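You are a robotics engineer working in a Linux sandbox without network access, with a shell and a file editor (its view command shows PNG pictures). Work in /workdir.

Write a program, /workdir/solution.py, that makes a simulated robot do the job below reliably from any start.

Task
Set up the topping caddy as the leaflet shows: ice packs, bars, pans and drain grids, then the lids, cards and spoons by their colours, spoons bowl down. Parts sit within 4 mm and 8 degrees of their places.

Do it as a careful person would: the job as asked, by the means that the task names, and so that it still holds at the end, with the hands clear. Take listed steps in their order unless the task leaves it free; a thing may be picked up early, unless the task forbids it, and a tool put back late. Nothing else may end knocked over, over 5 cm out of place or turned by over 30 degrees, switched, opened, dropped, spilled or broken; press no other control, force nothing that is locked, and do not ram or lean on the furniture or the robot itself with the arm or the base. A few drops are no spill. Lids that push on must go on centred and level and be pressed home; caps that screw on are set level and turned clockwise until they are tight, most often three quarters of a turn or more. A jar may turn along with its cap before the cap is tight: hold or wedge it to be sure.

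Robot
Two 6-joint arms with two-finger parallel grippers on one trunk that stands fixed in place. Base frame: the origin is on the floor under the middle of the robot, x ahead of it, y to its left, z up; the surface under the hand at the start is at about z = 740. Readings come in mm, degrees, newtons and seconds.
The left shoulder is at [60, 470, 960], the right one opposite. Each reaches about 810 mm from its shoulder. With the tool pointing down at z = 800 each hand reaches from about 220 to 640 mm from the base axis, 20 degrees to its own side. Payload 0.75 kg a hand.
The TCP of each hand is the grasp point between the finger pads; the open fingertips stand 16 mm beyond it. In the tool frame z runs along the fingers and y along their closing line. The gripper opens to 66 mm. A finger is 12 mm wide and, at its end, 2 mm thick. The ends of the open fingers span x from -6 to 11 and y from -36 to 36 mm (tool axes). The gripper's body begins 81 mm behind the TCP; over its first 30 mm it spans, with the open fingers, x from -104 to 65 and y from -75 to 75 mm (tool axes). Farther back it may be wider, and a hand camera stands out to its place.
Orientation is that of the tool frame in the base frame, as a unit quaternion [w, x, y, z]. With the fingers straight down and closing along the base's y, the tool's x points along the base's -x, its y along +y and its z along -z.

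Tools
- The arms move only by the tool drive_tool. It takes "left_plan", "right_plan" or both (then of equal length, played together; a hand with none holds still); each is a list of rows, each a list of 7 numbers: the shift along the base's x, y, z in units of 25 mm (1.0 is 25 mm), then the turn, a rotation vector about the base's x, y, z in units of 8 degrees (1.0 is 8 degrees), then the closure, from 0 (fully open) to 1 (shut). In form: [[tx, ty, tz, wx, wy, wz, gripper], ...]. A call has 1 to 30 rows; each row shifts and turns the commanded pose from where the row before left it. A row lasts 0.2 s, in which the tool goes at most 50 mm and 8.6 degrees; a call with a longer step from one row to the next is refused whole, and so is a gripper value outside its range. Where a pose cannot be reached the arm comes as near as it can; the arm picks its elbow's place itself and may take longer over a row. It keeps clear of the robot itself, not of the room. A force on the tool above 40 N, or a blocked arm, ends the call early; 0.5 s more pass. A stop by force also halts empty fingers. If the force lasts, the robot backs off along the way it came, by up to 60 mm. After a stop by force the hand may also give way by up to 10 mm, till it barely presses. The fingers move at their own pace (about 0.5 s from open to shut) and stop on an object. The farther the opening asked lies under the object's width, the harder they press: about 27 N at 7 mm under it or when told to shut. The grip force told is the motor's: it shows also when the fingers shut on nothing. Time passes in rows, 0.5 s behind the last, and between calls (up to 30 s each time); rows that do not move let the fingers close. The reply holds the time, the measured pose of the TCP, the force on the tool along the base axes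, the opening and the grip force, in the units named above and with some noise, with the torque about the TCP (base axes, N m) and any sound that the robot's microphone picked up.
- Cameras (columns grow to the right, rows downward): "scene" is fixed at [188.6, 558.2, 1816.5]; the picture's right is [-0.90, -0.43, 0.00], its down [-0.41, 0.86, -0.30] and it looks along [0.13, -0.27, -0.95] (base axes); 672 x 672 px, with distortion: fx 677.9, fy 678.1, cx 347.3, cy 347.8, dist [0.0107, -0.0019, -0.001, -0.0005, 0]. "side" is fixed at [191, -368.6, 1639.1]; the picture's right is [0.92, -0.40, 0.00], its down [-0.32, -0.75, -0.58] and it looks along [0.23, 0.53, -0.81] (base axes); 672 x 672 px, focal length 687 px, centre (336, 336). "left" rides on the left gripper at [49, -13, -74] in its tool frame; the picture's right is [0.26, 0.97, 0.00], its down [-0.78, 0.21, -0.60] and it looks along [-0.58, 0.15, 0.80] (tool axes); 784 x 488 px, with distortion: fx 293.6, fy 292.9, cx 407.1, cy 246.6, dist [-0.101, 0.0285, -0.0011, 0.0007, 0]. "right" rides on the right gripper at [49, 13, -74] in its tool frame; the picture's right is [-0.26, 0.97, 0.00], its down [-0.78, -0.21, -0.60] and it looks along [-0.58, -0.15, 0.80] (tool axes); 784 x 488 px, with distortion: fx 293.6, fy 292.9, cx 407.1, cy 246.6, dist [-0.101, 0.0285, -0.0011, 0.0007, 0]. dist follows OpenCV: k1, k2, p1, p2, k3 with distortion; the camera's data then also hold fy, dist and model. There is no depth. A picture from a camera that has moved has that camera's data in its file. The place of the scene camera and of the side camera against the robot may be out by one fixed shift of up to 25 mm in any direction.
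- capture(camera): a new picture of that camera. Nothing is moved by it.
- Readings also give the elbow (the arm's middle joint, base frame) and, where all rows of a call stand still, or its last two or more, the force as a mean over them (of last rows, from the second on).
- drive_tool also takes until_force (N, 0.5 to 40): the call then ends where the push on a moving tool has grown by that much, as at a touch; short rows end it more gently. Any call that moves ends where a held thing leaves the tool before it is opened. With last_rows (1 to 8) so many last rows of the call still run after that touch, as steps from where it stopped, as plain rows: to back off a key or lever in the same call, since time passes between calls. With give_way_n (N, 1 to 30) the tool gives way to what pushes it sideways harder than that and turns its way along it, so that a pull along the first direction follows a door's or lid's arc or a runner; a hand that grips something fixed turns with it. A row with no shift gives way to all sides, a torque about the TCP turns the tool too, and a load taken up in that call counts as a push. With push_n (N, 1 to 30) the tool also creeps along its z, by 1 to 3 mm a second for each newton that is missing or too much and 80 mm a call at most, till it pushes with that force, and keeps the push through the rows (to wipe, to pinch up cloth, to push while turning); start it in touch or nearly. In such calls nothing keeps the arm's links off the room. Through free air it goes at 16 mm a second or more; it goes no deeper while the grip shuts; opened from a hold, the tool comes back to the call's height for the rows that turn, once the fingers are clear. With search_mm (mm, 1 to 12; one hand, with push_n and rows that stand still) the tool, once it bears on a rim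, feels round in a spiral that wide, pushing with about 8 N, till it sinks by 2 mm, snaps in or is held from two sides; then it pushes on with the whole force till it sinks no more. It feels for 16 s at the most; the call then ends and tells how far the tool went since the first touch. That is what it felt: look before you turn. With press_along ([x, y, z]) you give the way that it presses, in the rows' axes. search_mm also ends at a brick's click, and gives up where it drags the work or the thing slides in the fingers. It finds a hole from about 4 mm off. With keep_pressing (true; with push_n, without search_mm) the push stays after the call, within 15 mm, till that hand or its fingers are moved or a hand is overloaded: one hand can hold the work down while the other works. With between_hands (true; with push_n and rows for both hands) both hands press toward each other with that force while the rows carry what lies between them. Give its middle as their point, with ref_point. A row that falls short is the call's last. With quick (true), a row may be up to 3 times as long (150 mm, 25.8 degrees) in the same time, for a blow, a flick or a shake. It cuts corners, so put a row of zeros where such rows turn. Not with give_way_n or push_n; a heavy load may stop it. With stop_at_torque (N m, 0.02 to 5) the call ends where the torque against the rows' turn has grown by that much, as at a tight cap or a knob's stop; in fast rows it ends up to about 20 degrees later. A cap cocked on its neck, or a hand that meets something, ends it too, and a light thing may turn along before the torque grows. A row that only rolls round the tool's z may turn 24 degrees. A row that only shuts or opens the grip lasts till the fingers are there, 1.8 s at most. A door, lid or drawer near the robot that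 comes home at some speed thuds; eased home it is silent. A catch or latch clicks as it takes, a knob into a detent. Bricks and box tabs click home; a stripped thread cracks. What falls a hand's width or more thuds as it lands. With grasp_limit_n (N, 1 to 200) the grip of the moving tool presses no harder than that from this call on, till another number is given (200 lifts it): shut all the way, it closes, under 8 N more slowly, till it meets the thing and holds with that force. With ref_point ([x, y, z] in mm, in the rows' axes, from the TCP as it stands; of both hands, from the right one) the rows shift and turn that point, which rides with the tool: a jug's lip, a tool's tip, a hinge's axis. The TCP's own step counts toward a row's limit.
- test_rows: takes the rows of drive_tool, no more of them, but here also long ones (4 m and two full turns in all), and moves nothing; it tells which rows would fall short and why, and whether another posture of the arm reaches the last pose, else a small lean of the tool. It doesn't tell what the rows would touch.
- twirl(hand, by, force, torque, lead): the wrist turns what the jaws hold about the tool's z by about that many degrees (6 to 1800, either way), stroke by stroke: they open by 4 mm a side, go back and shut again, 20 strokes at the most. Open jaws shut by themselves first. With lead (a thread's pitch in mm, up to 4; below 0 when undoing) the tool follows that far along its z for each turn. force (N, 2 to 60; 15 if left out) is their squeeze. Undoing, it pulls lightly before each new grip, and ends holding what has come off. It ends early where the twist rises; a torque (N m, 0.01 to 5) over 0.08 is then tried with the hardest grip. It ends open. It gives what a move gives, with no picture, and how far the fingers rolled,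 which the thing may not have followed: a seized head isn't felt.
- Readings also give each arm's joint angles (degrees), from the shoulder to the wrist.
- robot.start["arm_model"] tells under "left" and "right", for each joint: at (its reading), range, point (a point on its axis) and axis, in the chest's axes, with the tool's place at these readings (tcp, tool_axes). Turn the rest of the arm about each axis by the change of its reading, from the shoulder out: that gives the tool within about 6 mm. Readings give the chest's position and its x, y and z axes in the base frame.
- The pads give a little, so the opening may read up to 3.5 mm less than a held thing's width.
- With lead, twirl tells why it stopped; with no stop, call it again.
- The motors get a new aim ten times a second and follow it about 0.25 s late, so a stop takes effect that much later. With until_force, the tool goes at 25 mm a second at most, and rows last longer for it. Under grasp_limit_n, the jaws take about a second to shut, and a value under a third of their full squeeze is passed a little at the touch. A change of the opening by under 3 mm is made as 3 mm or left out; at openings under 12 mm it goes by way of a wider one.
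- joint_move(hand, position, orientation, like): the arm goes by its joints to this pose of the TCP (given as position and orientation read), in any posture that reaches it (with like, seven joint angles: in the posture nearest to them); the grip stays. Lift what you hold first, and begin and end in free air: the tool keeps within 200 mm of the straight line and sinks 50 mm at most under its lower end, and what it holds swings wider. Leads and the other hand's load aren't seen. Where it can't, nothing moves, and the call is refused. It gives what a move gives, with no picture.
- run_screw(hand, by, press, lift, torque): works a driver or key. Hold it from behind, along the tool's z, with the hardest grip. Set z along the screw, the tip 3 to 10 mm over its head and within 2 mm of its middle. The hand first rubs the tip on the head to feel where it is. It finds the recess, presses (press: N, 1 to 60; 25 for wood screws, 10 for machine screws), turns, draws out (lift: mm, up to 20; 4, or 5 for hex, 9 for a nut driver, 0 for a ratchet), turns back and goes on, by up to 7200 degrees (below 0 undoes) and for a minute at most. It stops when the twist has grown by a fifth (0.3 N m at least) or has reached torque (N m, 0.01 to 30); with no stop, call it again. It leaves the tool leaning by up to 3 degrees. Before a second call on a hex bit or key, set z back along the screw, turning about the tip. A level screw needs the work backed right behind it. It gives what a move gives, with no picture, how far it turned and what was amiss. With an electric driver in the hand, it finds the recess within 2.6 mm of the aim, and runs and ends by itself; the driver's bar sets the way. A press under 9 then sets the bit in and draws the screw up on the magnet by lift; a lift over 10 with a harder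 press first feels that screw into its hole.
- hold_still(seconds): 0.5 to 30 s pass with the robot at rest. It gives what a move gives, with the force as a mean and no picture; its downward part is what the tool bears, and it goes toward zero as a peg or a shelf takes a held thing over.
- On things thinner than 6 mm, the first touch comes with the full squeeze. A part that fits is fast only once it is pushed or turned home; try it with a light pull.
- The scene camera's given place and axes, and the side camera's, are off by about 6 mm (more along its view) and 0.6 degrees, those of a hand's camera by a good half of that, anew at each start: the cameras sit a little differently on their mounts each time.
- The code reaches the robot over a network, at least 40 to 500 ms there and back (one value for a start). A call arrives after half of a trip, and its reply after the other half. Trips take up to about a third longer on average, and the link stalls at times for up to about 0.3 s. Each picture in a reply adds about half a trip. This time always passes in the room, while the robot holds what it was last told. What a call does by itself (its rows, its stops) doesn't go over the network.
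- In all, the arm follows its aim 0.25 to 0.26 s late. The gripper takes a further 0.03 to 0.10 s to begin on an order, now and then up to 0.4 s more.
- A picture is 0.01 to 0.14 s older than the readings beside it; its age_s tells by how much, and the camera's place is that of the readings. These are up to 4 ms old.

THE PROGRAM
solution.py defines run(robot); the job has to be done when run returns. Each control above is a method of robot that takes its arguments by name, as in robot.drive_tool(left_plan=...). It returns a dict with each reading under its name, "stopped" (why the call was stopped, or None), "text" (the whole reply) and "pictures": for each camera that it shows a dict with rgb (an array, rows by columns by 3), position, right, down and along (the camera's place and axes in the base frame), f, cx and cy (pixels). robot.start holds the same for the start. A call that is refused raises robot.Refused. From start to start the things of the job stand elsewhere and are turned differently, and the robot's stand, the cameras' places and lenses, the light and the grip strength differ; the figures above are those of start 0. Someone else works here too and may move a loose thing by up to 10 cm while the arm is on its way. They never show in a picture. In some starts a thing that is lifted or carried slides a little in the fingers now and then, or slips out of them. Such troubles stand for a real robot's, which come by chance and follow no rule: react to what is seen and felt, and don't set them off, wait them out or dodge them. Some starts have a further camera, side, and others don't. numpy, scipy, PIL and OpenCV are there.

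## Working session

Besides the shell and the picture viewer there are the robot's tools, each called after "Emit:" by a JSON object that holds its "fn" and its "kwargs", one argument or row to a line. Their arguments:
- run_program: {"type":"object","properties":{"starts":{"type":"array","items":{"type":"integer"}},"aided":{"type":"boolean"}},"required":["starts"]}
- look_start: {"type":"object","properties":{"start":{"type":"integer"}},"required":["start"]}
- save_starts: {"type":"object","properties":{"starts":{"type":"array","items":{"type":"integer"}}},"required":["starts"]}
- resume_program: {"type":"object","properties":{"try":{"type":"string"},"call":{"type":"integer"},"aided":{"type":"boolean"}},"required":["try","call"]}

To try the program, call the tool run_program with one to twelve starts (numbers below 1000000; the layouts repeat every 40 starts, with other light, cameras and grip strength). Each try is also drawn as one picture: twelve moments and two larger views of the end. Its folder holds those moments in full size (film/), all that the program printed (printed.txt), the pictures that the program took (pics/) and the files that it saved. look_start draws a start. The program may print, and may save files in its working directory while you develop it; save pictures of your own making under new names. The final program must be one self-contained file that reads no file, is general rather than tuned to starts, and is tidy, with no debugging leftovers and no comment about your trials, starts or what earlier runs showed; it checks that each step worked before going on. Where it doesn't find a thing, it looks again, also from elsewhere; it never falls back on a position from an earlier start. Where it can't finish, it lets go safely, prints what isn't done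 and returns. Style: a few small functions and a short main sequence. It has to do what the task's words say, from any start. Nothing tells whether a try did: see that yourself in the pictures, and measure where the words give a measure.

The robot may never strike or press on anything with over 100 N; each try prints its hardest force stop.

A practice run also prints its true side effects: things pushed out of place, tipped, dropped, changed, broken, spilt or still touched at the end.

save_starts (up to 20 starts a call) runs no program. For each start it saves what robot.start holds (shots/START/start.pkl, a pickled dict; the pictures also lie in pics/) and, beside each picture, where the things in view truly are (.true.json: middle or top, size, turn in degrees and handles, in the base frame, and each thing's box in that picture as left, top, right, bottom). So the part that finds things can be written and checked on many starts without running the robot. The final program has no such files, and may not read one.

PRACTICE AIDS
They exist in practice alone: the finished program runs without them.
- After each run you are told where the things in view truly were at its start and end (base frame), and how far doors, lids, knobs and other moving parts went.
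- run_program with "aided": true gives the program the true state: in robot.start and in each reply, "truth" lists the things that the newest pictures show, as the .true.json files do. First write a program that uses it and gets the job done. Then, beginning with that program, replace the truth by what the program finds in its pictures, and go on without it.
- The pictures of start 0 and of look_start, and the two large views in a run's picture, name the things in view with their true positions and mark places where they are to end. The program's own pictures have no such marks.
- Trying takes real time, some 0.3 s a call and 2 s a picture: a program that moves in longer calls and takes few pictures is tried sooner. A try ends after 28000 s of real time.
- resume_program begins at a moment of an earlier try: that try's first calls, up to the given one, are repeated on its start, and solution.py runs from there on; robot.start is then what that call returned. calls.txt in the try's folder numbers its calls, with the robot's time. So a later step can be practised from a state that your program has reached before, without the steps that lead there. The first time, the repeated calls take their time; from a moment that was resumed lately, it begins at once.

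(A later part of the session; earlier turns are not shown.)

```bash
cd /workdir && cat src/d_arm.py src/e_table.py src/f_plan.py
```

```text
# ---------------------------------------------------------------- the arms

UPPER_ARM, FOREARM, HAND, SHOULDER_BEND = 305.94, 300.0, 200.0, 11.31
LOWEST, HIGHEST = np.array([-100, -60, 22, -150, 14, -172]), np.array([100, 69, 150, 150, 122, 172])
FULL_GAP = 66.0
DOWN = turned(y=180)


class Trouble(Exception):
    """A step did not go as it should."""


def reading_pose(reply, side):
    w, *axis = reply[side + "_orientation"]
    angle = np.degrees(2 * np.arctan2(np.linalg.norm(axis), w))
    return pose(reply[side + "_position"], angle * unit(np.array(axis)))


def strain(joints):
    """How awkward postures are: endless beyond the joints' limits."""
    spare = np.minimum(joints - LOWEST, HIGHEST - joints)
    cost = 3 * np.exp(-spare / (5, 2, 5, 20, 8, 6)).sum(-1) + (joints[..., 5] / 200) ** 2
    return np.where((spare > 0).all(-1), cost, np.inf)


def backed(tool, distance):
    return tool @ pose((0, 0, -distance))


class Arm:
    """One arm with its gripper and camera. Joints are as read; poses are the true ones."""

    def __init__(self, robot, side):
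        self.robot, self.side = robot, side
        model, chest = robot.start["arm_model"][side], np.round(robot.start["chest position"])
        self.shoulder = chest + model["point"][1]
        self.error = np.zeros(6)        # true joint angles less the readings
        self.flange = pose()            # where the fingers truly sit on the wrist
        self.aim = pose(chest + model["tcp"], squared_up(model["tool_axes"]))    # the robot's command
        self.nominal_mount = invert(self.aim) @ camera_pose(robot.start["pictures"][side])
        self.mount = self.nominal_mount
        self.push = np.zeros(6)         # which way each joint was last driven
        self.opening = FULL_GAP
        self.held = None                # the thing in the fingers, placed in tool axes
        self.read(robot.start)
        self.sag = -self.lead(self.joints, 0)

    def read(self, reply):
        self.joints = self.inverse(reading_pose(reply, self.side))
        self.gap = reply[self.side + "_finger_gap"]

    def forward(self, joints):
        heading = rotation((0, 0, joints[0]))
        upper = heading @ rotation((0, joints[1] + SHOULDER_BEND, 0))
        fore = heading @ rotation((0, joints[1] + joints[2], 0))
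        tool = fore @ rotation((0, 0, joints[3])) @ rotation((0, joints[4], 0)) @ rotation((0, 0, joints[5]))
        return pose(self.shoulder + UPPER_ARM * upper[:, 2] + FOREARM * fore[:, 2] + HAND * tool[:, 2], tool)

    def inverse(self, places):
        x, y, z = np.moveaxis(places[..., :3, 3] - HAND * places[..., :3, 2] - self.shoulder, -1, 0)
        span = np.sqrt(x * x + y * y + z * z)
        heading, slope = np.arctan2(y, x), np.arctan2(np.hypot(x, y), z)
        upper, fore = (np.arccos(np.clip((a * a + span * span - b * b) / (2 * a * span), -1, 1))
                       for a, b in ((UPPER_ARM, FOREARM), (FOREARM, UPPER_ARM)))
        side = np.stack([-np.sin(heading), np.cos(heading), 0 * heading], -1)
        along = np.sin(slope + fore)[..., None] * np.cross(side, UP) + np.cos(slope + fore)[..., None] * UP
        rest = np.stack([np.cross(side, along), side, along], -2) @ places[..., :3, :3]
        angles = [heading, slope - upper, upper + fore, np.arctan2(rest[..., 1, 2], rest[..., 0, 2]),
                  np.arccos(np.clip(rest[..., 2, 2], -1, 1)), np.arctan2(rest[..., 2, 1], -rest[..., 2, 0])]
        return np.degrees(np.stack(angles, -1)) + (0, -SHOULDER_BEND, SHOULDER_BEND, 0, 0, 0)

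    def tool(self, joints=None):
        return self.forward((self.joints if joints is None else joints) + self.error) @ self.flange

    def joints_for(self, tools):
        return self.inverse(tools @ invert(self.flange)) - self.error

    def nearest_joints(self, tool):
        """Joints for a pose; one that is too far away is drawn in toward the shoulder."""
        inward = unit((self.shoulder - tool[:3, 3]) * (1, 1, 0))
        joints = self.joints_for(np.array([pose(inward * step) @ tool for step in np.arange(0, 120, 0.5)]))
        within = (joints[:, 2] > LOWEST[2] - 2) & (joints[:, 1] < HIGHEST[1] + 0.5)
        return np.clip(joints[np.argmax(within)], LOWEST - 2, HIGHEST + 2)

    def over(self, heading, radius, height, lean=0.0):
        """A pose that points down, placed by its bearing and distance from the shoulder."""
        return pose((*self.shoulder[:2], TABLE + height), (0, 0, heading)) @ pose((radius, 0, 0), (0, 180 - lean, 0))

    def look(self):
        data = self.robot.capture(camera=self.side)["pictures"][self.side]
        self.joints = self.inverse(camera_pose(data) @ invert(self.nominal_mount))
        fingers = [carry(invert(self.mount), finger)
                   for piece in FINGER_PIECES for finger in both_fingers(piece, self.gap)]
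        return View(data, self.tool() @ self.mount, fingers)

    @staticmethod
    def lead(joints, push):
        """How far a command must run ahead of the joints, against their weight and friction."""
        upper, fore = np.sin(np.radians([joints[1] + SHOULDER_BEND, joints[1] + joints[2]]))
        weight = np.array([0, -0.8 * upper - 0.4 * fore, -0.6 * fore, 0, 0, 0])
        return weight + 0.75 * push * np.array([0.15, 0.4 + 0.45 * upper, 0.33, 0.17, 0.17, 0.17])

    def drive(self, aims, openings):
        """Sends the command through some poses, one row each."""
        rows = []
        for aim, opening in zip(aims, openings):
            step = np.r_[aim[:3, 3] - self.aim[:3, 3], to_twist(aim @ invert(self.aim))[3:]]
            parts = int(max(np.linalg.norm(step[:3]) / 49, np.linalg.norm(step[3:]) / 8.4)) + 1
            rows += [[*map(float, step / parts / (25, 25, 25, 8, 8, 8)), float(1 - opening / FULL_GAP)]] * parts
            self.aim, self.opening = aim, opening
        for first in range(0, len(rows), 30):
            reply = self.robot.drive_tool(**{self.side + "_plan": rows[first:first + 30]})
            self.read(reply)
            if reply["stopped"]:
                self.push = np.zeros(6)
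                self.aim = self.forward(self.joints + self.sag + self.lead(self.joints, 0))
                raise Trouble(f"the {self.side} arm was stopped: {reply['stopped']}")

    def grip(self, opening):
        self.drive([self.aim] * 3, [opening] * 3)

    def follow(self, path, speed=35, first=None, then=None, free=True):
        """Moves along joint angles at some mm a row, with the fingers set first or afterwards.

        In free air, what the joints fall short by is learned for the next move.
        """
        path = np.vstack([self.joints, path])
        tools = [self.forward(joints) for joints in path]
        steps = np.array([offset(a, b) for a, b in zip(tools, tools[1:])]).reshape(-1, 2, 3)
        run = np.r_[0, np.cumsum((np.linalg.norm(steps, axis=2) / (speed, 7.5)).max(1) + 1e-6)]
        pace = np.r_[0.3, 0.7, np.ones(int(run[-1])), 0.7, 0.3] if run[-1] > 0.5 else np.array([0.6, 0.4])
        rows = np.stack([np.interp(np.cumsum(pace) / pace.sum() * run[-1], run, column) for column in path.T], 1)
        aims, last = [self.aim] * (2 if first is not None else 0), self.joints
        for joints in rows:
            moved = abs(joints - last) > 0.03
            self.push, last = np.where(moved, np.sign(joints - last), self.push), np.where(moved, joints, last)
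            aims.append(self.forward(joints + self.sag + self.lead(joints, self.push)))
        openings = [self.opening if first is None else first] * (len(aims) + 1) + [then] * (2 if then else 0)
        self.drive(aims + aims[-1:] * 3, openings)
        if free:
            self.sag = self.sag + np.clip(path[-1] - self.joints, -1.5, 1.5)

    def line_to(self, tool, start=None):
        """Joints along the straight way to a pose."""
        start = self.tool() if start is None else start
        way = offset(start, tool)
        shares = np.linspace(0, 1, 2 + int(np.linalg.norm(way[:3]) / 8))[1:]
        return np.array([self.nearest_joints(start @ from_twist(share * way)) for share in shares])

    def slide(self, tool, speed=18, **options):
        self.follow(self.line_to(tool), speed, **options)

    def miss(self, tool, points):
        """How far points that ride on the tool are from where a pose puts them: sideways, and up."""
        misses = carry(self.tool(), points) - carry(tool, points)
        return np.linalg.norm(misses[:, :2], axis=1).max(), misses[:, 2].mean()

    def settle(self, tool, points, within):
        """Goes to a pose and corrects until the points are within some mm of it."""
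        for _ in range(5):
            self.slide(tool)
            aside, above = self.miss(tool, points)
            if aside < within and abs(above) < 2 * within:
                break


# ---------------------------------------------------------------- calibration

LIKELY_ERRORS = np.array([1.5, 0.6, 0.6, 4, 2, 4, 0.8, 0.8, 0.8, 0.3, 0.3, 0.3])


def find_mount(arm):
    """Finds where the hand's camera sits from how it sees the fingers."""
    view = View(arm.look().data, arm.nominal_mount)
    found = fit(Thing(fingers_shape(arm.gap)), [view], pose(), (3, 3, 3, 0.4, 0.4, 0.4), frame=view.place)
    if found.support > 0.55:
        arm.mount = invert(found.place) @ arm.nominal_mount
    return found.support > 0.55


def solve_errors(arms, sightings, caddy):
    """Sets the arms' joint errors and the caddy's place so that all sightings of it agree."""
    floor = np.diag([0.2, 0.2, 0.3, 0.05, 0.05, 0.04]) ** 2
    weights = [np.linalg.cholesky(np.linalg.inv(3 * np.linalg.inv(certainty) + floor)).T
               for *_, certainty in sightings]

    def misfit(values):
        caddy.place = pose((*values[:2], TABLE), (0, 0, values[2]))
        for arm, own in zip(arms, values[3:].reshape(-1, 12) * LIKELY_ERRORS):
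            arm.error, arm.flange = own[:6], from_twist(own[6:])
        return np.concatenate([weight @ offset(arm.tool(joints) @ arm.mount @ in_camera, caddy.place)
                               for weight, (arm, joints, in_camera, _) in zip(weights, sightings)] + [values[3:]])

    values = np.r_[caddy.place[:2, 3], yaw_of(caddy.place), np.zeros(12 * len(arms))]
    for _ in range(6):
        now = misfit(values)
        gains = np.stack([misfit(values + 0.01 * step) - now for step in np.eye(len(values))], 1) / 0.01
        trust = np.ones(len(now)) if _ < 2 else 1 / np.sqrt(1 + (now / 3) ** 2)
        values -= np.linalg.lstsq(gains * trust[:, None], now * trust, rcond=None)[0]
    return np.sqrt((misfit(values)[:6 * len(sightings)].reshape(-1, 6) ** 2).mean(1))


# ---------------------------------------------------------------- what stands on the table

MAP_CORNER, MAP_SIZE = np.array([0, -800]), (1700, 1000)
PAD = pose((2.6, 0, 11))    # the middle of the pads, in tool axes


def outline_points(vertices, step):
    """Points along all the lines between some vertices."""
    lines = [line(a, b, step)[:, :3] for a, b in itertools.combinations(vertices, 2)]
    return np.vstack([vertices, *lines])


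FINGER_POINTS = np.vstack([outline_points(FINGER_PIECES[0], 12), *FINGER_PIECES[1:]])
BODY_POINTS = np.array([(x, y, -81) for x in np.linspace(-104, 65, 9) for y in np.linspace(-75, 75, 9)
                        if abs(x) < 45 or abs(y) < 40]
                       + [(x, y, z) for x in (35, 65) for y in (-30, 0, 30) for z in (-66, -111)]
                       + [(-104, y, -150) for y in (-40, 0, 40)])


def hand_points(gap, held=None):
    """Points on a gripper and on what it holds, in tool axes."""
    points = [*both_fingers(FINGER_POINTS, gap), BODY_POINTS]
    if held:
        points.append(carry(held.place, outline_points(corners(held.shape.bounds), 15)))
    return np.vstack(points)


def heights_at(relief, points):
    cells = np.clip(np.rint(points[..., :2] - MAP_CORNER), 0, (MAP_SIZE[1] - 1, MAP_SIZE[0] - 1)).astype(int)
    return relief[cells[..., 1], cells[..., 0]]


def clearance(relief, tools, points):
    """How far above the relief points stay that ride on a tool, or on each of many."""
    points = points @ np.swapaxes(tools[..., :3, :3], -1, -2) + tools[..., None, :3, 3]
    return (points[..., 2] - heights_at(relief, points)).min(-1)


def levelled(place, height):
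    return pose((*place[:2, 3], height), (0, 0, yaw_of(place)))


def overlap(a, b):
    """The share of the smaller thing's footprint that lies on the other's."""
    def footprint(thing):
        return cv2.convexHull(carry(thing.place, corners(thing.shape.bounds))[:, :2].astype(np.float32))
    a, b = footprint(a), footprint(b)
    return cv2.intersectConvexConvex(a, b)[0] / min(cv2.contourArea(a), cv2.contourArea(b))


class Table:
    """The things whose places are known."""

    def __init__(self):
        self.caddy = Thing(CADDY)
        self.things = [self.caddy]

    def placed(self, but=None):
        return [thing for thing in self.things if thing.place is not None and thing is not but]

    def of_kind(self, shape, colour=None):
        return [thing for thing in self.things if thing.shape is shape and thing.colour == colour]

    def in_caddy(self, thing):
        middle = carry(invert(self.caddy.place) @ thing.place, thing.shape.bounds.mean(0))
        return thing.shape is not TRAY and (abs(middle - CADDY.bounds.mean(0))[:2] < (122, 101)).all()

    def move_caddy(self, place):
        """Takes a new pose for the caddy and all that is in it."""
        change = place @ invert(self.caddy.place)
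        for thing in [thing for thing in self.placed() if self.in_caddy(thing)]:
            thing.place = change @ thing.place

    def extent(self):
        """The part of the table that the trays and the caddy span: rows x and y."""
        points = np.vstack([carry(thing.place, corners(thing.shape.bounds))
                            for thing in self.placed() if thing.shape in (TRAY, CADDY)])
        return np.array([points.min(0), points.max(0)]).T[:2]

    def relief(self, margin=0, but=None):
        """The height of the highest thing within a margin of each square mm."""
        relief = np.full(MAP_SIZE, TABLE, np.float32)
        blocks = [carry(thing.place, corners(block)) for thing in self.placed(but) for block in thing.shape.blocks]
        for block in sorted(blocks, key=lambda block: block[:, 2].max()):
            hull = cv2.convexHull(np.rint(16 * (block[:, :2] - MAP_CORNER)).astype(np.int32))
            cv2.fillConvexPoly(relief, hull, float(block[:, 2].max()), shift=4)
        if self.of_kind(TRAY):    # the leaflet leans back behind the trays
            beyond = MAP_CORNER[0] + np.arange(MAP_SIZE[1]) - self.extent()[0, 1] - 25
            np.maximum(relief, TABLE + 2.5 * beyond.astype(np.float32), out=relief)
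        else:
            np.maximum(relief, TABLE + 90, out=relief)
        return cv2.dilate(relief, np.ones((2 * margin + 1,) * 2, np.uint8)) if margin else relief


def route(table, arm, goal):
    """Joints that lead up, across and down to a posture, clear of all that is known."""
    relief, points = np.maximum(table.relief(15), TABLE + 40), hand_points(max(arm.gap, arm.opening), arm.held)
    start, end = arm.tool(), arm.tool(goal)
    for level in min(start[2, 3], end[2, 3]) + np.arange(0, 300, 15):
        up, down = (arm.line_to(raised(tool, max(level - tool[2, 3], 0)), tool) for tool in (start, end))
        across = np.linspace(up[-1], down[-1], 3 + int(abs(up[-1] - down[-1]).max() / 3))
        if min(clearance(relief, arm.tool(joints), points) for joints in across) > 20:
            break
    return np.vstack([up, across, down[::-1], goal])


def travel(table, arm, goal, **options):
    arm.follow(route(table, arm, goal), **options)


def park(table, arm):
    goal = arm.joints_for(arm.over(np.sign(arm.shoulder[1]) * 10, 280, 240))
    if abs(goal - arm.joints).max() > 8:
        travel(table, arm, goal)


def viewpoint(table, arm, target, distance, lean=0, roll=0, spin=0):
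    """A posture, as near as can be to the one asked, whose camera has a point in clear view."""
    relief, points = table.relief(15), hand_points(FULL_GAP, arm.held)
    heading = np.degrees(np.arctan2(*(target - arm.shoulder)[1::-1]))
    ray = arm.mount[:3, :3] @ unit(np.array([0, -0.35, 1]))
    options = itertools.product(range(-20, 61, 5), range(0, 300, 25), (1, 0.5, 0))
    for tilt, extra, share in sorted(options, key=lambda o: abs(o[0] - lean) + 0.2 * o[1] - 30 * o[2]):
        tool = turned(z=heading) @ turned(share * roll, -tilt) @ turned(z=share * spin) @ DOWN
        tool[:3, 3] = target - carry(tool, arm.mount[:3, 3] + (distance + extra) * ray)
        joints = arm.joints_for(tool)
        if strain(joints) < 2.5 and clearance(relief, tool, points) > 25:
            return joints
    raise Trouble(f"the {arm.side} hand cannot look at {target.round()}")


# ---------------------------------------------------------------- grasps and places

@dataclass(eq=False)
class Grasp:
    held: np.ndarray            # the tool in the thing's axes once the jaws have squared it up
    width: float
    cost: float = 0.0
    tools: np.ndarray = None    # the tool, more or less askew, as the fingers shut
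    skews: np.ndarray = None    # what each of these costs

    @property
    def opening(self):
        return min(self.width + 11, FULL_GAP)


def grasps(pinches, width, shifts=(0,), most_lean=40, rolls=(0,), twists=(0,)):
    """Ways to pinch a thing. A pinch has z along the fingers and y along their closing line.

    Shifts go toward the camera's side, so that it sees the thing's end; the first is the best.
    """
    skews = list(itertools.product(rolls, twists))
    turns = np.array([turned(z=twist) @ turned(x=roll) for roll, twist in skews])
    found, costs = [], (np.array(skews) ** 2).sum(1) / 50
    for pinch, flip, shift, lean in itertools.product(pinches, (0, 180), shifts, range(-most_lean, most_lean + 1, 5)):
        middle, tip = pinch @ turned(z=flip) @ pose((shift, 0, 0)), turned(y=lean) @ invert(PAD)
        cost = (lean / 25) ** 2 + abs(shift - shifts[0]) / 15
        found.append(Grasp(middle @ tip, width, cost, middle @ turns @ tip, costs))
    return found


def across_x(*point):
    return pose(point, (0, 0, 90)) @ DOWN


def across_y(*point):
    return pose(point) @ DOWN


SOME = (0, -6, 6, -12, 12)
GRASPS = {
    ICE: grasps([across_x(0, 0, 12)], 50, (6, -12, 22, -30, 34), 45, SOME, (0, -10, 10, -20, 20)),
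    BAR: grasps([across_x(0, 0, 8.5)], 12, (18, 5, 30, 42, 54), 40),
    PAN: grasps([across_y(0, side * 56.15, 47.3) for side in (-1, 1)], 2.7, (0,), 30, SOME),
    GRID: grasps([across_y(0, 0, 19)], 5, (0,), 35, SOME, (0, -10, 10)),
    LID: grasps([across_x(0, 0, 21)], 12, (11, 0, -11), 50, SOME),
    CARD: grasps([across_y(0, 0, 30)], 3, (0, -15, 15), 55, (*SOME, -18, 18)),
    SPOON: grasps([across_x(0, -5, 6.5)], 12, (0,), 35)}
SPOON_END = pose((0, 50, 5), (90, 0, 0))
END_GRASPS = grasps([SPOON_END], 5, most_lean=65) + grasps([SPOON_END @ turned(z=90)], 12, most_lean=65)


@dataclass(eq=False)
class Goal:
    """Where a thing is let go of. It gets there down a way of some depth."""
    place: np.ndarray
    depth: float = 5.0
    way: np.ndarray = field(default_factory=UP.copy)
    cost: float = 0.0


@dataclass(eq=False)
class Slot:
    """A place in the caddy, and the thing that has been chosen for it."""
    shape: Shape
    lane: float
    seat: np.ndarray
    depth: float
    colour: str = None
    pan: "Slot" = None      # the slot of the pan that it goes in or on
    thing: Thing = None

    def place(self, table):
        return table.caddy.place @ pose((self.lane, 0, 0)) @ self.seat

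    def error(self, table):
        """How far the middle of the thing is from its place, and how it is turned."""
        middle, place = pose(self.shape.bounds.mean(0)), self.place(table)
        return min((offset(place @ middle, self.thing.place @ turned(z=turn) @ middle) for turn in self.shape.turns),
                   key=lambda error: abs(error[5]))

    def goals(self, table):
        """The ways in. A card keeps its words to the front, and may go in leaning."""
        place = self.place(table)
        if self.pan and self.pan.thing:
            place = place @ from_twist(self.pan.error(table) * (1, 1, 0, 0, 0, 1) * (1 if self.shape is LID else 0.6))
        if self.shape is not CARD:
            return [Goal(place @ turned(z=turn), self.depth) for turn in self.shape.turns]
        leaning = [(place @ pose((0, 0, 8 + high / 2), (lean, 0, 0)) @ pose((0, 0, high / 2 - 8)), high, lean)
                   for lean, high in ((0, 0), (6, 0), (-6, 0), (12, 8), (-12, 8), (17, 10), (-17, 10))]
        return [Goal(goal, self.depth - high, goal[:3, 2], abs(lean) / 4) for goal, high, lean in leaning]


def all_slots():
    """The leaflet's steps, in their order."""
    upright = pose((0, 74.1, 74.5), (90, 0, 0)) @ pose((0, 0, -4.5))
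    pans = [Slot(PAN, lane, pose((0, 0, 34)), 36) for lane in LANES.values()]
    return [[Slot(ICE, lane, pose((0, 0, 12)), 58, "blue") for lane in (-50, 50)],
            [Slot(BAR, lane, pose((0, 0, 58)), 12) for lane in (-38, 38)],
            pans,
            [Slot(GRID, pan.lane, pose((0, 0, 37)), 47, None, pan) for pan in pans],
            [Slot(LID, pan.lane, pose((0, 0, 76)), 8, colour, pan) for colour, pan in zip(LANES, pans)],
            [Slot(CARD, lane, pose((0, -96.1, 12)), 14, colour) for colour, lane in LANES.items()],
            [Slot(SPOON, lane, upright, 58, colour) for colour, lane in LANES.items()]]


def resting_places(table, thing):
    """Poses where a thing would lie level and firm, clear of all that stands higher."""
    relief, half = table.relief(but=thing), thing.shape.bounds[1, :2]
    highest, firm = cv2.dilate(relief, np.ones((9, 9), np.uint8)), cv2.erode(relief, np.ones((4, 4), np.uint8))
    floor = level_grid(np.c_[-half, half + 1], 0, 3).reshape(-1, 3)
    angles = np.radians(np.arange(0, 360, 45))
    sides = (floor[:, :2] / half) @ [np.cos(angles), np.sin(angles)] > 0.45
    middles, area, places = level_grid(table.extent(), 0, 10).reshape(-1, 3), table.extent(), []
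    for yaw in range(0, 180, 15):
        points = middles[:, None] + carry(turned(z=yaw), floor)
        top = heights_at(highest, points).max(1)
        rests = ((heights_at(firm, points) > top[:, None] - 1.2) @ sides).all(1) & (points[..., 0] > area[0, 0]).all(1)
        places += [pose((x, y, z), (0, 0, yaw + turn)) for (x, y, _), z in zip(middles[rests], top[rests])
                   for turn in (0, 180) if z < TABLE + 90 and (x < area[0, 1] - 60)]
    return np.array(places).reshape(-1, 4, 4)


# ---------------------------------------------------------------- planning

@dataclass(eq=False)
class Offer:
    """An arm with a grasp, what it costs so far, and where it is to be used."""
    cost: float
    arm: Arm = None
    grasp: Grasp = None
    tool: np.ndarray = None     # the tool in the thing's axes as the fingers shut
    goal: Goal = None


def cheapest(offers):
    return min(offers, key=lambda offer: offer.cost, default=Offer(np.inf))


def possible(offers):
    return sorted((offer for offer in offers if np.isfinite(offer.cost)), key=lambda offer: offer.cost)


def tool_costs(relief, arm, tools, opening, lift):
    """What tool poses cost an arm that must also rise by lift and back away from them."""
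    costs = strain(arm.joints_for(np.array([tools, raised(tools, lift), backed(tools, 55)]))).max(0)
    reached = np.isfinite(costs)
    room = clearance(relief, tools[reached], hand_points(opening))
    costs[reached] += np.where(room < 0.5, np.inf, 2 / (abs(room) + 0.5))
    return costs


def ways_to_take(table, arms, thing):
    relief, offers = table.relief(), []
    for arm, grasp in itertools.product(arms, GRASPS[thing.shape]):
        costs = tool_costs(relief, arm, thing.place @ grasp.tools, grasp.opening, 20) + grasp.skews
        offers.append(Offer(costs.min() + grasp.cost, arm, grasp, grasp.tools[costs.argmin()]))
    return possible(offers)


def ways_to_seat(table, slot, offers):
    goals, thing, seated = slot.goals(table), slot.thing, []
    before, thing.place = thing.place, slot.place(table)
    relief, thing.place = table.relief(but=thing if thing.shape is CARD else None), before
    for offer in offers:
        tools = np.array([goal.place @ offer.grasp.held for goal in goals])
        costs = tool_costs(relief, offer.arm, tools, offer.grasp.opening, slot.depth + 10)
        costs += [goal.cost for goal in goals]
        seated.append(replace(offer, cost=offer.cost + costs.min(), goal=goals[costs.argmin()]))
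    return possible(seated)


def relay(table, thing, givers, takers):
    """The best way to put a thing down where a hand that can seat it may take it."""
    places, relief = resting_places(table, thing), table.relief(but=thing)
    near = [np.min([np.linalg.norm(places[:, :2, 3] - offer.arm.shoulder[:2], axis=1) for offer in offers], 0)
            for offers in (givers, takers)]
    places = places[np.maximum(*near) < 720]
    places = places[RANDOM.permutation(len(places))[:500]]
    if not len(places):
        return Offer(np.inf)
    give, take = (np.array([offer.cost + tool_costs(relief, offer.arm, places @ offer.grasp.held, offer.grasp.opening, 20)
                            for offer in offers]) for offers in (givers, takers))
    costs = give.min(0) + take.min(0) + 0.7 * (places[:, 2, 3] > TRAY_FLOOR + 2)
    best = costs.argmin()
    return replace(givers[give[:, best].argmin()], cost=costs[best], goal=Goal(places[best]))


def hands_apart(first, second):
    """How near two grippers come to each other on one thing."""
    a, b = (carry(grasp.held, hand_points(grasp.opening + 10))[::2] for grasp in (first, second))
    return np.sqrt(((a[:, None] - b) ** 2).sum(2).min())


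@functools.cache
def meeting_places():
    turns = np.array([turned(z=yaw) @ turned(y=tilt) @ turned(z=spin) @ turned(x=90)
                      for yaw in range(0, 360, 20) for tilt in (10, 30, 50, 70, 90) for spin in range(0, 360, 20)])
    return np.vstack([pose((x, y, TABLE + z)) @ turns for x in (330, 400, 470) for y in (-90, 0) for z in (110, 150, 200)])


def meeting(table, giver, taker):
    """Where one hand can hold out a thing for the other."""
    if giver.arm is taker.arm or hands_apart(giver.grasp, taker.grasp) < 25:
        return Offer(np.inf)
    relief, places = table.relief(15), meeting_places()
    costs = giver.cost + taker.cost + (places[:, 2, 3] - TABLE) / 100
    for offer in (giver, taker):
        reached = np.isfinite(costs)
        tools = places[reached] @ offer.grasp.held
        points = hand_points(30, Thing(SPOON, place=invert(offer.grasp.held)))[::3]
        costs[reached] += strain(offer.arm.joints_for(np.array([tools, backed(tools, 90)]))).max(0)
        reached = np.isfinite(costs)
        costs[reached] += np.where(clearance(relief, places[reached] @ offer.grasp.held, points) > 25, 0, np.inf)
    return replace(giver, cost=costs.min(), goal=Goal(places[costs.argmin()]))


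def plan(table, arms, slot, givers):
    """How a thing goes on toward its slot: the way it goes, the offer, and who takes it over."""
    direct = cheapest(ways_to_seat(table, slot, givers) if slot.shape is not SPOON or slot.thing.place is None else [])
    if direct.cost < 6 or not givers or slot.shape is CARD:
        return "seat", direct, None
    options = END_GRASPS if slot.shape is SPOON else GRASPS[slot.shape]
    takers = ways_to_seat(table, slot, [Offer(grasp.cost, arm, grasp) for arm in arms for grasp in options])
    if slot.shape is SPOON:
        pairs = itertools.product(givers[:4], [taker for taker in takers if taker.arm is not givers[0].arm][:4])
        offer, taker = min(((meeting(table, *pair), pair[1]) for pair in pairs),
                           key=lambda pair: pair[0].cost, default=(Offer(np.inf), None))
        return ("seat", direct, None) if direct.cost < offer.cost + 3 else ("hand over", offer, taker)
    offer = relay(table, slot.thing, givers, takers) if takers else Offer(np.inf)
    return ("seat", direct, None) if direct.cost < offer.cost + 3 else ("put down", offer, None)
```

```bash
cd /workdir && cat src/g_find.py src/h_hands.py
```

```text
# ---------------------------------------------------------------- finding things

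BETWEEN_TRAYS = ((330, 680), (-100, 400))
CADDY_VIEWS = {    # distance, lean, roll and spin
    "left": [(300, 15, 0, 0), (220, 0, 15, -60), (200, -10, -15, -130), (210, 30, -15, 60), (220, 30, 15, 130)],
    "right": [(330, 20, 0, 0), (300, 35, 15, 50), (300, 20, -15, -50), (300, 45, 0, -120)]}
SURVEYS = {    # the bearings and distances to look from, and the area that they show
    "left": ((18, -15), (280, 420, 560), ((280, 740), (200, 750))),
    "right": ((50, 24), (310, 450, 580), ((280, 740), (-420, 120)))}
STOCK = {"left": [(LID, 1), (CARD, 1), (PAN, 3)], "right": [(ICE, 2), (SPOON, 1), (GRID, 3), (BAR, 2)]}
GROUND = {TRAY: TABLE, BAR: TRAY_FLOOR + 2, SPOON: TRAY_FLOOR + 4}


def around(point, reach):
    return np.array(point[:2])[:, None] + (-reach, reach)


def best_fit(fits):
    return max(fits, key=lambda found: found.support, default=Fit(None))


def spot_caddy(table, view, reach=70):
    """Finds the caddy in a view that may be some degrees off."""
    caddy = table.caddy
    area = BETWEEN_TRAYS if caddy.place is None else around(caddy.place[:3, 3], reach)
    return best_fit(fit(caddy, [view], guess @ turned(z=turn), (6, 6, 12, 4, 4, 4))
                    for _, guess in search(caddy, [view], area, TABLE, 3) for turn in (0, 180))


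def calibrate(table, arms):
    """Looks at the caddy in many postures, to learn its place and the arms' joint errors."""
    sightings = []
    for arm in arms:
        for way in CADDY_VIEWS[arm.side] * 2:
            if sum(sighting[0] is arm for sighting in sightings) == len(CADDY_VIEWS[arm.side]):
                break
            middle = np.mean(BETWEEN_TRAYS, 1) if table.caddy.place is None else table.caddy.place[:2, 3]
            travel(table, arm, viewpoint(table, arm, np.r_[middle, TABLE + 35], *way))
            view = arm.look()
            found = spot_caddy(table, view)
            if found.support > 0.72:
                sightings.append((arm, arm.joints, invert(view.place) @ found.place, found.certainty))
                table.caddy.place = found.place
                solve_errors(arms, sightings, table.caddy)
        park(table, arm)
        if sum(sighting[0] is arm for sighting in sightings) < 2:
            raise Trouble(f"the {arm.side} hand does not find the caddy")


def best_views(views, point):
    """The three views that show a point from nearest by."""
    def distance(view):
        return np.linalg.norm(view.place[:3, 3] - point) + 1000 * (not view.shows(view.pixels(point)))
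    return sorted(views, key=distance)[:3]


def find(table, things, views, area, grounds=None):
    """Searches an area for like things, and places as many of them as it is sure of."""
    shape, colour = things[0].shape, things[0].colour
    spread = (3, 4, 6, 8, 6, 3) if shape is BAR else (3, 3, 3, 3, 3, 3)
    found = []
    for ground in grounds or [GROUND.get(shape, TRAY_FLOOR)]:
        for score, guess in search(things[0], views, area, ground, 10 if shape is BAR else len(things) + 3):
            result = fit(things[0], best_views(views, guess[:3, 3]), guess, spread, table.placed())
            found.append((score + result.support, Thing(shape, colour, result.place)))
    waiting = list(things)
    for merit, thing in sorted(found, key=lambda entry: -entry[0]):
        known = [other for other in table.of_kind(shape, colour) if other.place is not None]
        if waiting and merit > 1.2 and all(overlap(thing, other) < 0.3 for other in known):
            waiting.pop().place = thing.place


def find_tray(table, views, area):
    """Finds a tray, and the rails in it if it has any."""
    tray = Thing(TRAY)
    for _, guess in search(tray, views, area, TABLE, 1):
        tray.place = levelled(fit(tray, views, guess, (3, 3, 2, 0.5, 0.5, 2)).place, TABLE)
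        table.things.append(tray)


def add_fittings(table):
    """Adds the holders that the cards stand in and the rails that the spoons lie on."""
    trays = table.of_kind(TRAY)
    for thing in table.placed():
        if thing.shape is CARD:
            table.things.append(Thing(HOLDER, place=levelled(thing.place, TRAY_FLOOR)))
    spoons = [thing.place[:3, 3] for thing in table.placed() if thing.shape is SPOON]
    if spoons and trays:
        places = [tray.place @ turned(z=turn) for tray in trays for turn in (0, 180)]
        place = min(places, key=lambda place: np.linalg.norm(carry(place, (75, 87, 0)) - np.median(spoons, 0)))
        table.things.append(Thing(RAILS, place=place))


def look_over(table, arm):
    """Takes pictures of an arm's side of the table."""
    headings, radii, _ = SURVEYS[arm.side]
    views = []
    for heading, way in zip(headings, (1, -1)):
        for radius in radii[::way]:
            travel(table, arm, arm.nearest_joints(arm.over(heading, radius, 215, 8 * (radius > 500))))
            views.append(arm.look())
    park(table, arm)
    return views


def survey(table, arms):
    """Finds the trays and all the parts."""
    for arm in arms:
        views, area = look_over(table, arm), SURVEYS[arm.side][2]
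        find_tray(table, views, area)
        for shape, count in STOCK[arm.side]:
            for colour in {ICE: ["blue"], LID: LANES, CARD: LANES, SPOON: LANES}.get(shape, [None]):
                things = [Thing(shape, colour) for _ in range(count)]
                table.things += things
                find(table, things, views, area)
    add_fittings(table)


def in_view(table, arms, but=None):
    """All that may hide a thing: what stands on the table and what the hands hold."""
    held = [Thing(arm.held.shape, place=arm.tool() @ arm.held.place) for arm in arms if arm.held]
    return table.placed(but) + held


def look_at_caddy(table, arms, view):
    """Corrects the caddy's place, to where this view has it."""
    caddy, others = table.caddy, in_view(table, arms, table.caddy)
    found = fit(caddy, [view], levelled(caddy.place, TABLE), (2.5, 2.5, 1, 0.3, 0.3, 1), others)
    if found.support > 0.5:
        table.move_caddy(found.place)
    return found.support > 0.5


def look_at(table, thing, views, guess):
    """Corrects a thing's place; one that is not seen there is lost."""
    others, middle = table.placed(thing), guess @ pose(thing.shape.bounds.mean(0))
    thing.place, thing.near = None, guess[:3, 3]
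    for spread in ((2.5, 2.5, 1.5, 2, 2, 3), (6, 6, 5, 8, 8, 8)):
        found = fit(thing, views, guess, spread, others, middle)
        if found.support > 0.55:
            thing.place = found.place
            break
    return thing.place is not None


def nearest_arm(arms, point):
    return min(arms, key=lambda arm: np.linalg.norm(arm.shoulder - point))


def seek(table, arms, thing):
    """Looks for a lost thing: around where it was, and then over the whole table."""
    if thing.near is not None:
        arm, views = nearest_arm(arms, thing.near), []
        clear_way(table, arms, arm)
        for way in ((230, 10, 0, 0), (230, 10, 18, -40), (230, 10, -18, 40)):
            travel(table, arm, viewpoint(table, arm, thing.near, *way), first=FULL_GAP)
            views.append(arm.look())
        find(table, [thing], views, around(thing.near, 130))
    for arm in arms:
        if thing.place is None:
            clear_way(table, arms, arm)
            find(table, [thing], look_over(table, arm), SURVEYS[arm.side][2])
    if thing.place is None:
        raise Trouble(f"the {thing} is not to be found")


def clear_way(table, arms, working):
    for arm in arms:
        if arm is not working:
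            park(table, arm)


# ---------------------------------------------------------------- handling things

def look_at_held(arm, thing, view):
    """Corrects how a thing sits in the fingers; one that is not seen there is lost."""
    guess = arm.held.place
    for spread in ((2, 1, 2, 2, 4, 2), (6, 2, 6, 4, 14, 4)):
        found = fit(thing, [view.seen_from(arm.mount)], guess, spread, frame=PAD)
        if found.support > 0.55:
            arm.held.place = found.place
            return
    thing.near, arm.held = carry(arm.tool() @ guess, thing.shape.bounds.mean(0)), None
    raise Trouble(f"the {thing} is not in the {arm.side} hand")


def close_on(arm, thing, tool, grasp):
    """Brings the fingers round a thing, and shuts them."""
    arm.slide(backed(tool, 32), first=grasp.opening)
    arm.settle(backed(tool, 20), PAD[None, :3, 3], 1.0)
    arm.slide(tool, 10, free=False)
    aside, above = arm.miss(tool, PAD[None, :3, 3])
    if aside > 3.5 or above > 3:
        arm.slide(backed(tool, 40))
        raise Trouble(f"the fingers met something at the {thing}")
    arm.grip(0)
    arm.held = Thing(thing.shape, thing.colour, invert(grasp.held))


def pick(table, arms, thing, offer):
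    arm, before = offer.arm, thing.place
    clear_way(table, arms, arm)
    travel(table, arm, arm.nearest_joints(stand_off(table.relief(), thing.place @ offer.tool)), first=FULL_GAP)
    if not look_at(table, thing, [arm.look()], thing.place):
        raise Trouble(f"the {thing} is not where it was")
    if abs(offset(before, thing.place)).max() > 6:
        return
    tool = thing.place @ offer.tool
    close_on(arm, thing, tool, offer.grasp)
    thing.near, thing.place = thing.place[:3, 3], None
    arm.slide(raised(tool, 30), 12)
    look_at_held(arm, thing, arm.look())


def stand_off(relief, tool):
    """A pose behind a grasp where the open hand is clear and can look."""
    points = hand_points(FULL_GAP)
    for distance in (55, 75, 95, 120):
        if clearance(relief, backed(tool, distance), points) > 10:
            break
    return backed(tool, distance)


def tool_over(arm, goal, height, aside=(0, 0)):
    """The tool's pose with its load some way up from a goal."""
    return pose(goal.way * height + (*aside, 0)) @ goal.place @ invert(arm.held.place)


def lower(arm, goal, aside):
    """Lowers the load to its goal in short steps; tells whether it got there."""
    feet = carry(arm.held.place, corners(arm.held.shape.bounds))
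    arm.settle(tool_over(arm, goal, goal.depth + 3, aside), feet, 0.5)
    for height in [*np.arange(goal.depth - 5, 5, -14), -1]:
        tool = tool_over(arm, goal, height, aside)
        arm.slide(tool, 7, free=False)
        if arm.miss(tool, feet)[1] > (3 if height > 0 else 4.5):
            return False
    return True


def let_go(table, arm, thing, width):
    """Opens the fingers and backs away; gives the pose that the thing was left at."""
    tool = arm.tool()
    thing.place, arm.held = tool @ arm.held.place, None
    arm.grip(min(width + 11, FULL_GAP))
    arm.slide(backed(tool, 20), 8)
    arm.slide(stand_off(table.relief(), tool), then=FULL_GAP)


def hover(table, arms, thing, offer):
    """Carries a thing to above its goal and looks at it."""
    arm = offer.arm
    clear_way(table, arms, arm)
    travel(table, arm, arm.nearest_joints(tool_over(arm, offer.goal, offer.goal.depth + 22)))
    view = arm.look()
    look_at_held(arm, thing, view)
    return view


def put_down(table, arms, thing, offer):
    hover(table, arms, thing, offer)
    lower(offer.arm, offer.goal, (0, 0))
    let_go(table, offer.arm, thing, offer.grasp.width)
    look_at(table, thing, [offer.arm.look()], thing.place)


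def seat(table, arms, slot, offer):
    arm, thing = offer.arm, slot.thing
    if not look_at_caddy(table, arms, hover(table, arms, thing, offer)):
        raise Trouble("the caddy is not where it was")
    goal = min(slot.goals(table), key=lambda goal: np.linalg.norm(offset(goal.place, offer.goal.place)))
    for aside in ((0, 0), (0, 0), (1.2, 0), (-1.2, 0), (0, 1.2), (0, -1.2)):
        if lower(arm, goal, table.caddy.place[:2, :2] @ aside):
            break
        arm.slide(tool_over(arm, goal, goal.depth + 15), 10)
        look_at_held(arm, thing, arm.look())
    else:
        raise Trouble(f"the {thing} does not go in")
    let_go(table, arm, thing, offer.grasp.width)
    view = arm.look()
    look_at_caddy(table, arms, view)
    look_at(table, thing, [view], thing.place)


def hand_over(table, thing, offer, taking):
    giver, taker, grasp = offer.arm, taking.arm, taking.grasp
    travel(table, taker, taker.nearest_joints(backed(offer.goal.place @ grasp.held, 90)), first=FULL_GAP)
    tool = offer.goal.place @ invert(giver.held.place)
    travel(table, giver, giver.nearest_joints(backed(tool, 60)))
    giver.slide(tool)
    look_at_held(giver, thing, giver.look())
    place = giver.tool() @ giver.held.place
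    taker.slide(backed(place @ grasp.held, 45))
    found = fit(thing, [taker.look()], place, (3, 3, 3, 1.5, 1.5, 1.5))
    close_on(taker, thing, (found.place if found.support > 0.4 else place) @ grasp.held, grasp)
    giver.held = None
    giver.grip(30)
    giver.slide(backed(tool, 80))
    look_at_held(taker, thing, taker.look())
```

```bash
cd /workdir && cat src/i_job.py; ls dev; cat dev/build.py dev/x_log.py dev/x_guard.py dev/x_lim.py dev/lib.py
```

```text
# ---------------------------------------------------------------- the job

def is_filled(table, slot):
    if slot.thing is None or slot.thing.place is None:
        return False
    error = slot.error(table)
    return np.linalg.norm(error[:3]) < 3.4 and np.linalg.norm(error[3:]) < 7.5


def choose_thing(table, arms, slot, slots):
    """The like part, not yet used, that lies nearest to the slot."""
    used = [other.thing for other in slots]
    spare = [thing for thing in table.of_kind(slot.shape, slot.colour) if thing not in used]
    return min(spare, key=lambda thing: np.inf if thing.place is None else
               np.linalg.norm(thing.place[:3, 3] - table.caddy.place[:3, 3]))


def advance(table, arms, slot):
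    """Takes the next step toward filling a slot."""
    thing = slot.thing
    holding = [Offer(0, arm, Grasp(invert(arm.held.place), arm.gap + 2)) for arm in arms if arm.held]
    if not holding and thing.place is None:
        return seek(table, arms, thing)
    how, offer, taking = plan(table, arms, slot, holding or ways_to_take(table, arms, thing))
    if not np.isfinite(offer.cost):
        raise Trouble(f"there is no way to bring the {thing} to its place")
    if not holding:
        pick(table, arms, thing, offer)
    elif how == "seat":
        seat(table, arms, slot, offer)
    elif how == "hand over":
        hand_over(table, thing, offer, taking)
    else:
        put_down(table, arms, thing, offer)


def fill(table, arms, slot):
    for _ in range(12):
        try:
            advance(table, arms, slot)
        except Trouble as trouble:
            print(trouble)
        if is_filled(table, slot):
            return
    raise Trouble(f"the {slot.thing} is not in its place")


def run(robot):
    table, arms, steps = Table(), [Arm(robot, "left"), Arm(robot, "right")], all_slots()
    slots = [slot for step in steps for slot in step]
    try:
        for arm in arms:
            park(table, arm)
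            find_mount(arm)
        calibrate(table, arms)
        survey(table, arms)
        for slot in slots:
            slot.thing = choose_thing(table, arms, slot, slots)
            fill(table, arms, slot)
    except Trouble as trouble:
        print(trouble)
    for arm in arms:
        park(table, arm)
build.py
cad.pkl
cad2.pkl
cad3.pkl
cal1.py
cal2.py
common.py
d8.py
ev.py
ev2.py
exp_head.py
fing.pkl
kin.py
lib.py
m2.py
m_caddy.py
m_caddy2.py
m_caddy3.py
m_fing.py
m_pan.py
m_parts.py
m_spoon.py
meas.py
o1.txt
o2.txt
obs0.pkl
obs13.pkl
obs19.pkl
obs21.pkl
obs3.pkl
obs31.pkl
obs4.pkl
obs7.pkl
ov.py
parts.pkl
src_010
t.py
t2.py
t3.py
t4.py
worlds.py
x_data.py
x_guard.py
x_lim.py
x_log.py
x_probe.py
x_probe2.py
x_probe3.py
zo.py
import glob,sys
s=''.join(open(f).read() for f in sorted(glob.glob('/workdir/src/[a-y]_*.py')))
for f in sys.argv[1:]: s+='\n\n'+open('/workdir/dev/'+f).read()
open('/workdir/solution.py','w').write(s); print(len(s.splitlines()),'lines')
import pickle as _pk, time as _t, builtins as _b
np.set_printoptions(suppress=True,linewidth=200,precision=1)
_LOG=open('log.txt','w',buffering=1); _FITS=[]; _TRUTH={}; _S=dict(pic=0,t0=_t.time(),depth=0,time=0,table=None,arms=None,calls=0)
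def _say(*a): _b.print('%4.0f %4.0f c%d'%(_t.time()-_S['t0'],_S['time'],_S['calls']),'  '*_S['depth'],*a,file=_LOG)
def print(*a,**k):
    _b.print(*a,**k)
    if not k: _say('PRINT',*a)
def _wrap(name,show=lambda *a,**k:'',after=None):
    f=globals()[name]
    def g(*a,**k):
        _say(name,show(*a,**k)); _S['depth']+=1
        try: r=f(*a,**k)
        finally: _S['depth']-=1
        if after: _say(' ->',after(r,*a,**k))
        return r
    globals()[name]=g
_look=Arm.look
def _lk(s):
    class P:
        def capture(_,**k):
            r=robot.capture(**k); _S['truth']=r.get('truth'); return r
    robot=s.robot; s.robot=P()
    try: v=_look(s)
    finally: s.robot=robot
    _TRUTH[_S['calls']+1]=_S['truth']; v.data['call']=_S['calls']+1
    _S['pic']+=1; _S['calls']+=1; v.data['n']=_S['pic']; v.data['side']=s.side; v.data['gap']=s.gap; v.data['mount']=s.mount; v.data['joints']=s.joints; v.data['base']=v.place
    return v
Arm.look=_lk
_fit=fit
def fit(thing,views,guess,spread,others=(),frame=None):
    r=_fit(thing,views,guess,spread,others,frame); fr=guess if frame is None else frame
    _FITS.append(dict(shape=thing.shape.name,colour=thing.colour,views=[({k:x for k,x in v.data.items() if k!='rgb'},v.place) for v in views],guess=guess,spread=spread,frame=frame,
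        others=[(o.shape.name,o.colour,o.place) for o in others],place=r.place,support=r.support,count=r.count,who=_sys._getframe(1).f_code.co_name))
    if _FITS[-1]['who'] not in('find','<genexpr>'): _say('fit#%d'%(len(_FITS)-1),thing,'pic',[v.data.get('call') for v in views],'sup %.2f n %d'%(r.support,r.count),to_twist(invert(fr)@r.place@invert(guess)@fr))
    return r
_read=Arm.read
def _rd(s,reply):
    _read(s,reply); _S['time']=reply['time_s']; _S['reply']=reply; _S['calls']+='arm_model' not in reply
    t=reply.get('text','')
    if any(w in t for w in('sound','heard','short','reach','thud','click','left the')): _say('TEXT',' '.join(l for l in t.splitlines() if any(w in l for w in('sound','heard','short','reach','thud','click','left the')))[:300])
Arm.read=_rd
_drive=Arm.drive; _MOVES=[]
def _dr(s,aims,openings):
    q0=s.joints.copy()
    try: _drive(s,aims,openings)
    finally: _MOVES.append(dict(side=s.side,q0=q0,c=s.inverse(np.array(aims[:len(openings)])),q=s.joints.copy(),call=_S['calls'],held=s.held and s.held.shape.name,raw=_S['reply'][s.side+'_joint angles']))
Arm.drive=_dr
_follow=Arm.follow
def _fo(s,path,speed=35,**k):
    a=s.tool(); goal=s.tool(path[-1])
    try: _follow(s,path,speed,**k)
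    finally:
        b=s.tool(); _say(s.side[0].upper(),'to',goal[:3,3],'d %.0f'%np.linalg.norm(goal[:3,3]-a[:3,3]),'miss',b[:3,3]-goal[:3,3],to_twist(b@invert(goal))[3:],'q',s.joints.round().astype(int),'gap %.1f'%s.gap,'F',np.round(_S['reply'][s.side+'_contact_force']).astype(int),'' if k.get('free',True) else 'C')
Arm.follow=_fo
_grip=Arm.grip
def _gr(s,o):
    a=s.tool(); _grip(s,o); _say(s.side[0].upper(),'grip',o,'gap',s.gap,'force',_S['reply'][s.side+'_finger_force'],'moved',offset(a,s.tool()))
Arm.grip=_gr
def _keep(table,arms,*a): _S['table'],_S['arms']=table,arms; return ''
_wrap('calibrate',_keep,lambda r,t,arms:(t.caddy.place[:2,3],round(yaw_of(t.caddy.place),1),[(a.error,to_twist(a.flange)) for a in arms]))
_wrap('spot_caddy',after=lambda r,*a,**k:'%.2f'%r.support); _wrap('solve_errors',after=lambda r,*a:r)
_wrap('survey',after=lambda r,t,a:'\n'+'\n'.join('      %s %s'%(x,None if x.place is None else to_twist(x.place)) for x in t.things))
_wrap('fill',lambda t,a,s:(str(s.thing),s.lane),lambda r,t,a,s:('DONE',str(s.thing),s.error(t)))
_wrap('plan',after=lambda r,*a:(r[0],r[1].arm and r[1].arm.side,round(r[1].cost,1),r[1].goal and to_twist(r[1].goal.place),'hold',r[1].grasp and to_twist(r[1].grasp.held)))
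for _n in('pick','seat','put_down','hand_over','seek','let_go','close_on'): _wrap(_n)
_wrap('lower',after=lambda r,*a:r)
import sys as _sys
_run=run
def run(robot):
    try: _run(robot)
    except Exception:
        import traceback; print(traceback.format_exc())
    finally:
        _pk.dump((_FITS,_TRUTH),open('fits.pkl','wb')); _pk.dump(_MOVES,open('moves.pkl','wb')); _b.print('robot time',_S['time'])

if globals().get('LOOSE',1):
    def fill(table, arms, slot):
        _say('FILL',str(slot.thing),slot.lane); n=0
        for _ in range(6):
            was=any(a.held for a in arms)
            try: advance(table, arms, slot)
            except Trouble as trouble: print(trouble)
            if slot.thing.place is not None and table.in_caddy(slot.thing) and np.linalg.norm(slot.error(table)[:3])<8:
                _say('DONE',str(slot.thing),slot.error(table)); return
        print('GIVE UP',str(slot.thing))
        for a in arms:
            if a.held: a.grip(FULL_GAP); a.held=None
import signal as _signal, faulthandler as _fh, time as _time, sys as _sys
cv2.setNumThreads(1)
class _Guard:
    """watchdog: ends the try if it computes too long between calls or runs too long"""
    def __init__(s,robot,total):
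        s._r=robot; s._end=_time.time()+total; s.Refused=robot.Refused; s.start=robot.start; s.n=0; s.busy=0.0
        def boom(*a): raise KeyboardInterrupt('watchdog')
        try: _signal.signal(_signal.SIGALRM,boom); s._sig=True
        except ValueError: s._sig=False
        s._arm()
    def _arm(s):
        if s._sig: _signal.alarm(240)
        _fh.dump_traceback_later(300,exit=True,file=_sys.__stderr__)
    def off(s):
        if s._sig: _signal.alarm(0)
        _fh.cancel_dump_traceback_later()
    def __getattr__(s,name):
        f=getattr(s._r,name)
        def call(**k):
            if _time.time()>s._end: raise KeyboardInterrupt('total time')
            s._arm(); s.n+=1; t=_time.time(); r=f(**k); s.busy+=_time.time()-t; s._arm(); return r
        return call
_inner=run
def run(robot):
    g=_Guard(robot,globals().get('LIMIT',2400)); t=_time.time()
    try: _inner(g)
    except KeyboardInterrupt:
        import traceback; traceback.print_exc(file=_sys.stdout)
    finally:
        g.off(); print('calls',g.n,'real %.0f s, in robot %.0f s, cpu %.0f s'%(_time.time()-t,g.busy,_time.process_time()),'alarm',g._sig)
LIMIT=1500
import glob,time,sys,pickle
import numpy as np, cv2
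from common import truth,start,save,gam,sheet,plot
import types; _m=sys.modules[__name__]
for _f in sorted(glob.glob('/workdir/src/[a-y]_*.py')): exec(compile(open(_f).read(),_f,'exec'))
np.set_printoptions(suppress=True,linewidth=200,precision=2)
def draw(view,items,others=(),sc=1,g=.7,mask=False,im=None):
    im=gam(view.data['rgb'][...,:3],g) if im is None else im
    if mask: im=im.copy(); im[view.clear==0]=im[view.clear==0]//2+np.uint8([0,60,0])
    if sc!=1: im=cv2.resize(im,None,fx=sc,fy=sc,interpolation=cv2.INTER_CUBIC)
    im=np.ascontiguousarray(im)
    for th,pl in items:
        P,px,n=visible_edges(th.shape,pl,view,[o for o in others if o is not th])
        if not len(P): continue
        w,k=view.edges_near(px,n,4,th.colour); ok=((abs(w)<1.3)&(k>0)).any(1)
        for q,o in zip(px,ok): cv2.circle(im,tuple(np.round((q+.5)*sc-.5).astype(int)),1,(255,0,255) if o else (0,255,255),-1)
    return im
def toolT(r,h):
    from scipy.spatial.transform import Rotation as Rot
    q=r[h+'_orientation']; return pose(r[h+'_position'],Rot.from_quat([*q[1:],q[0]]).as_matrix())
```

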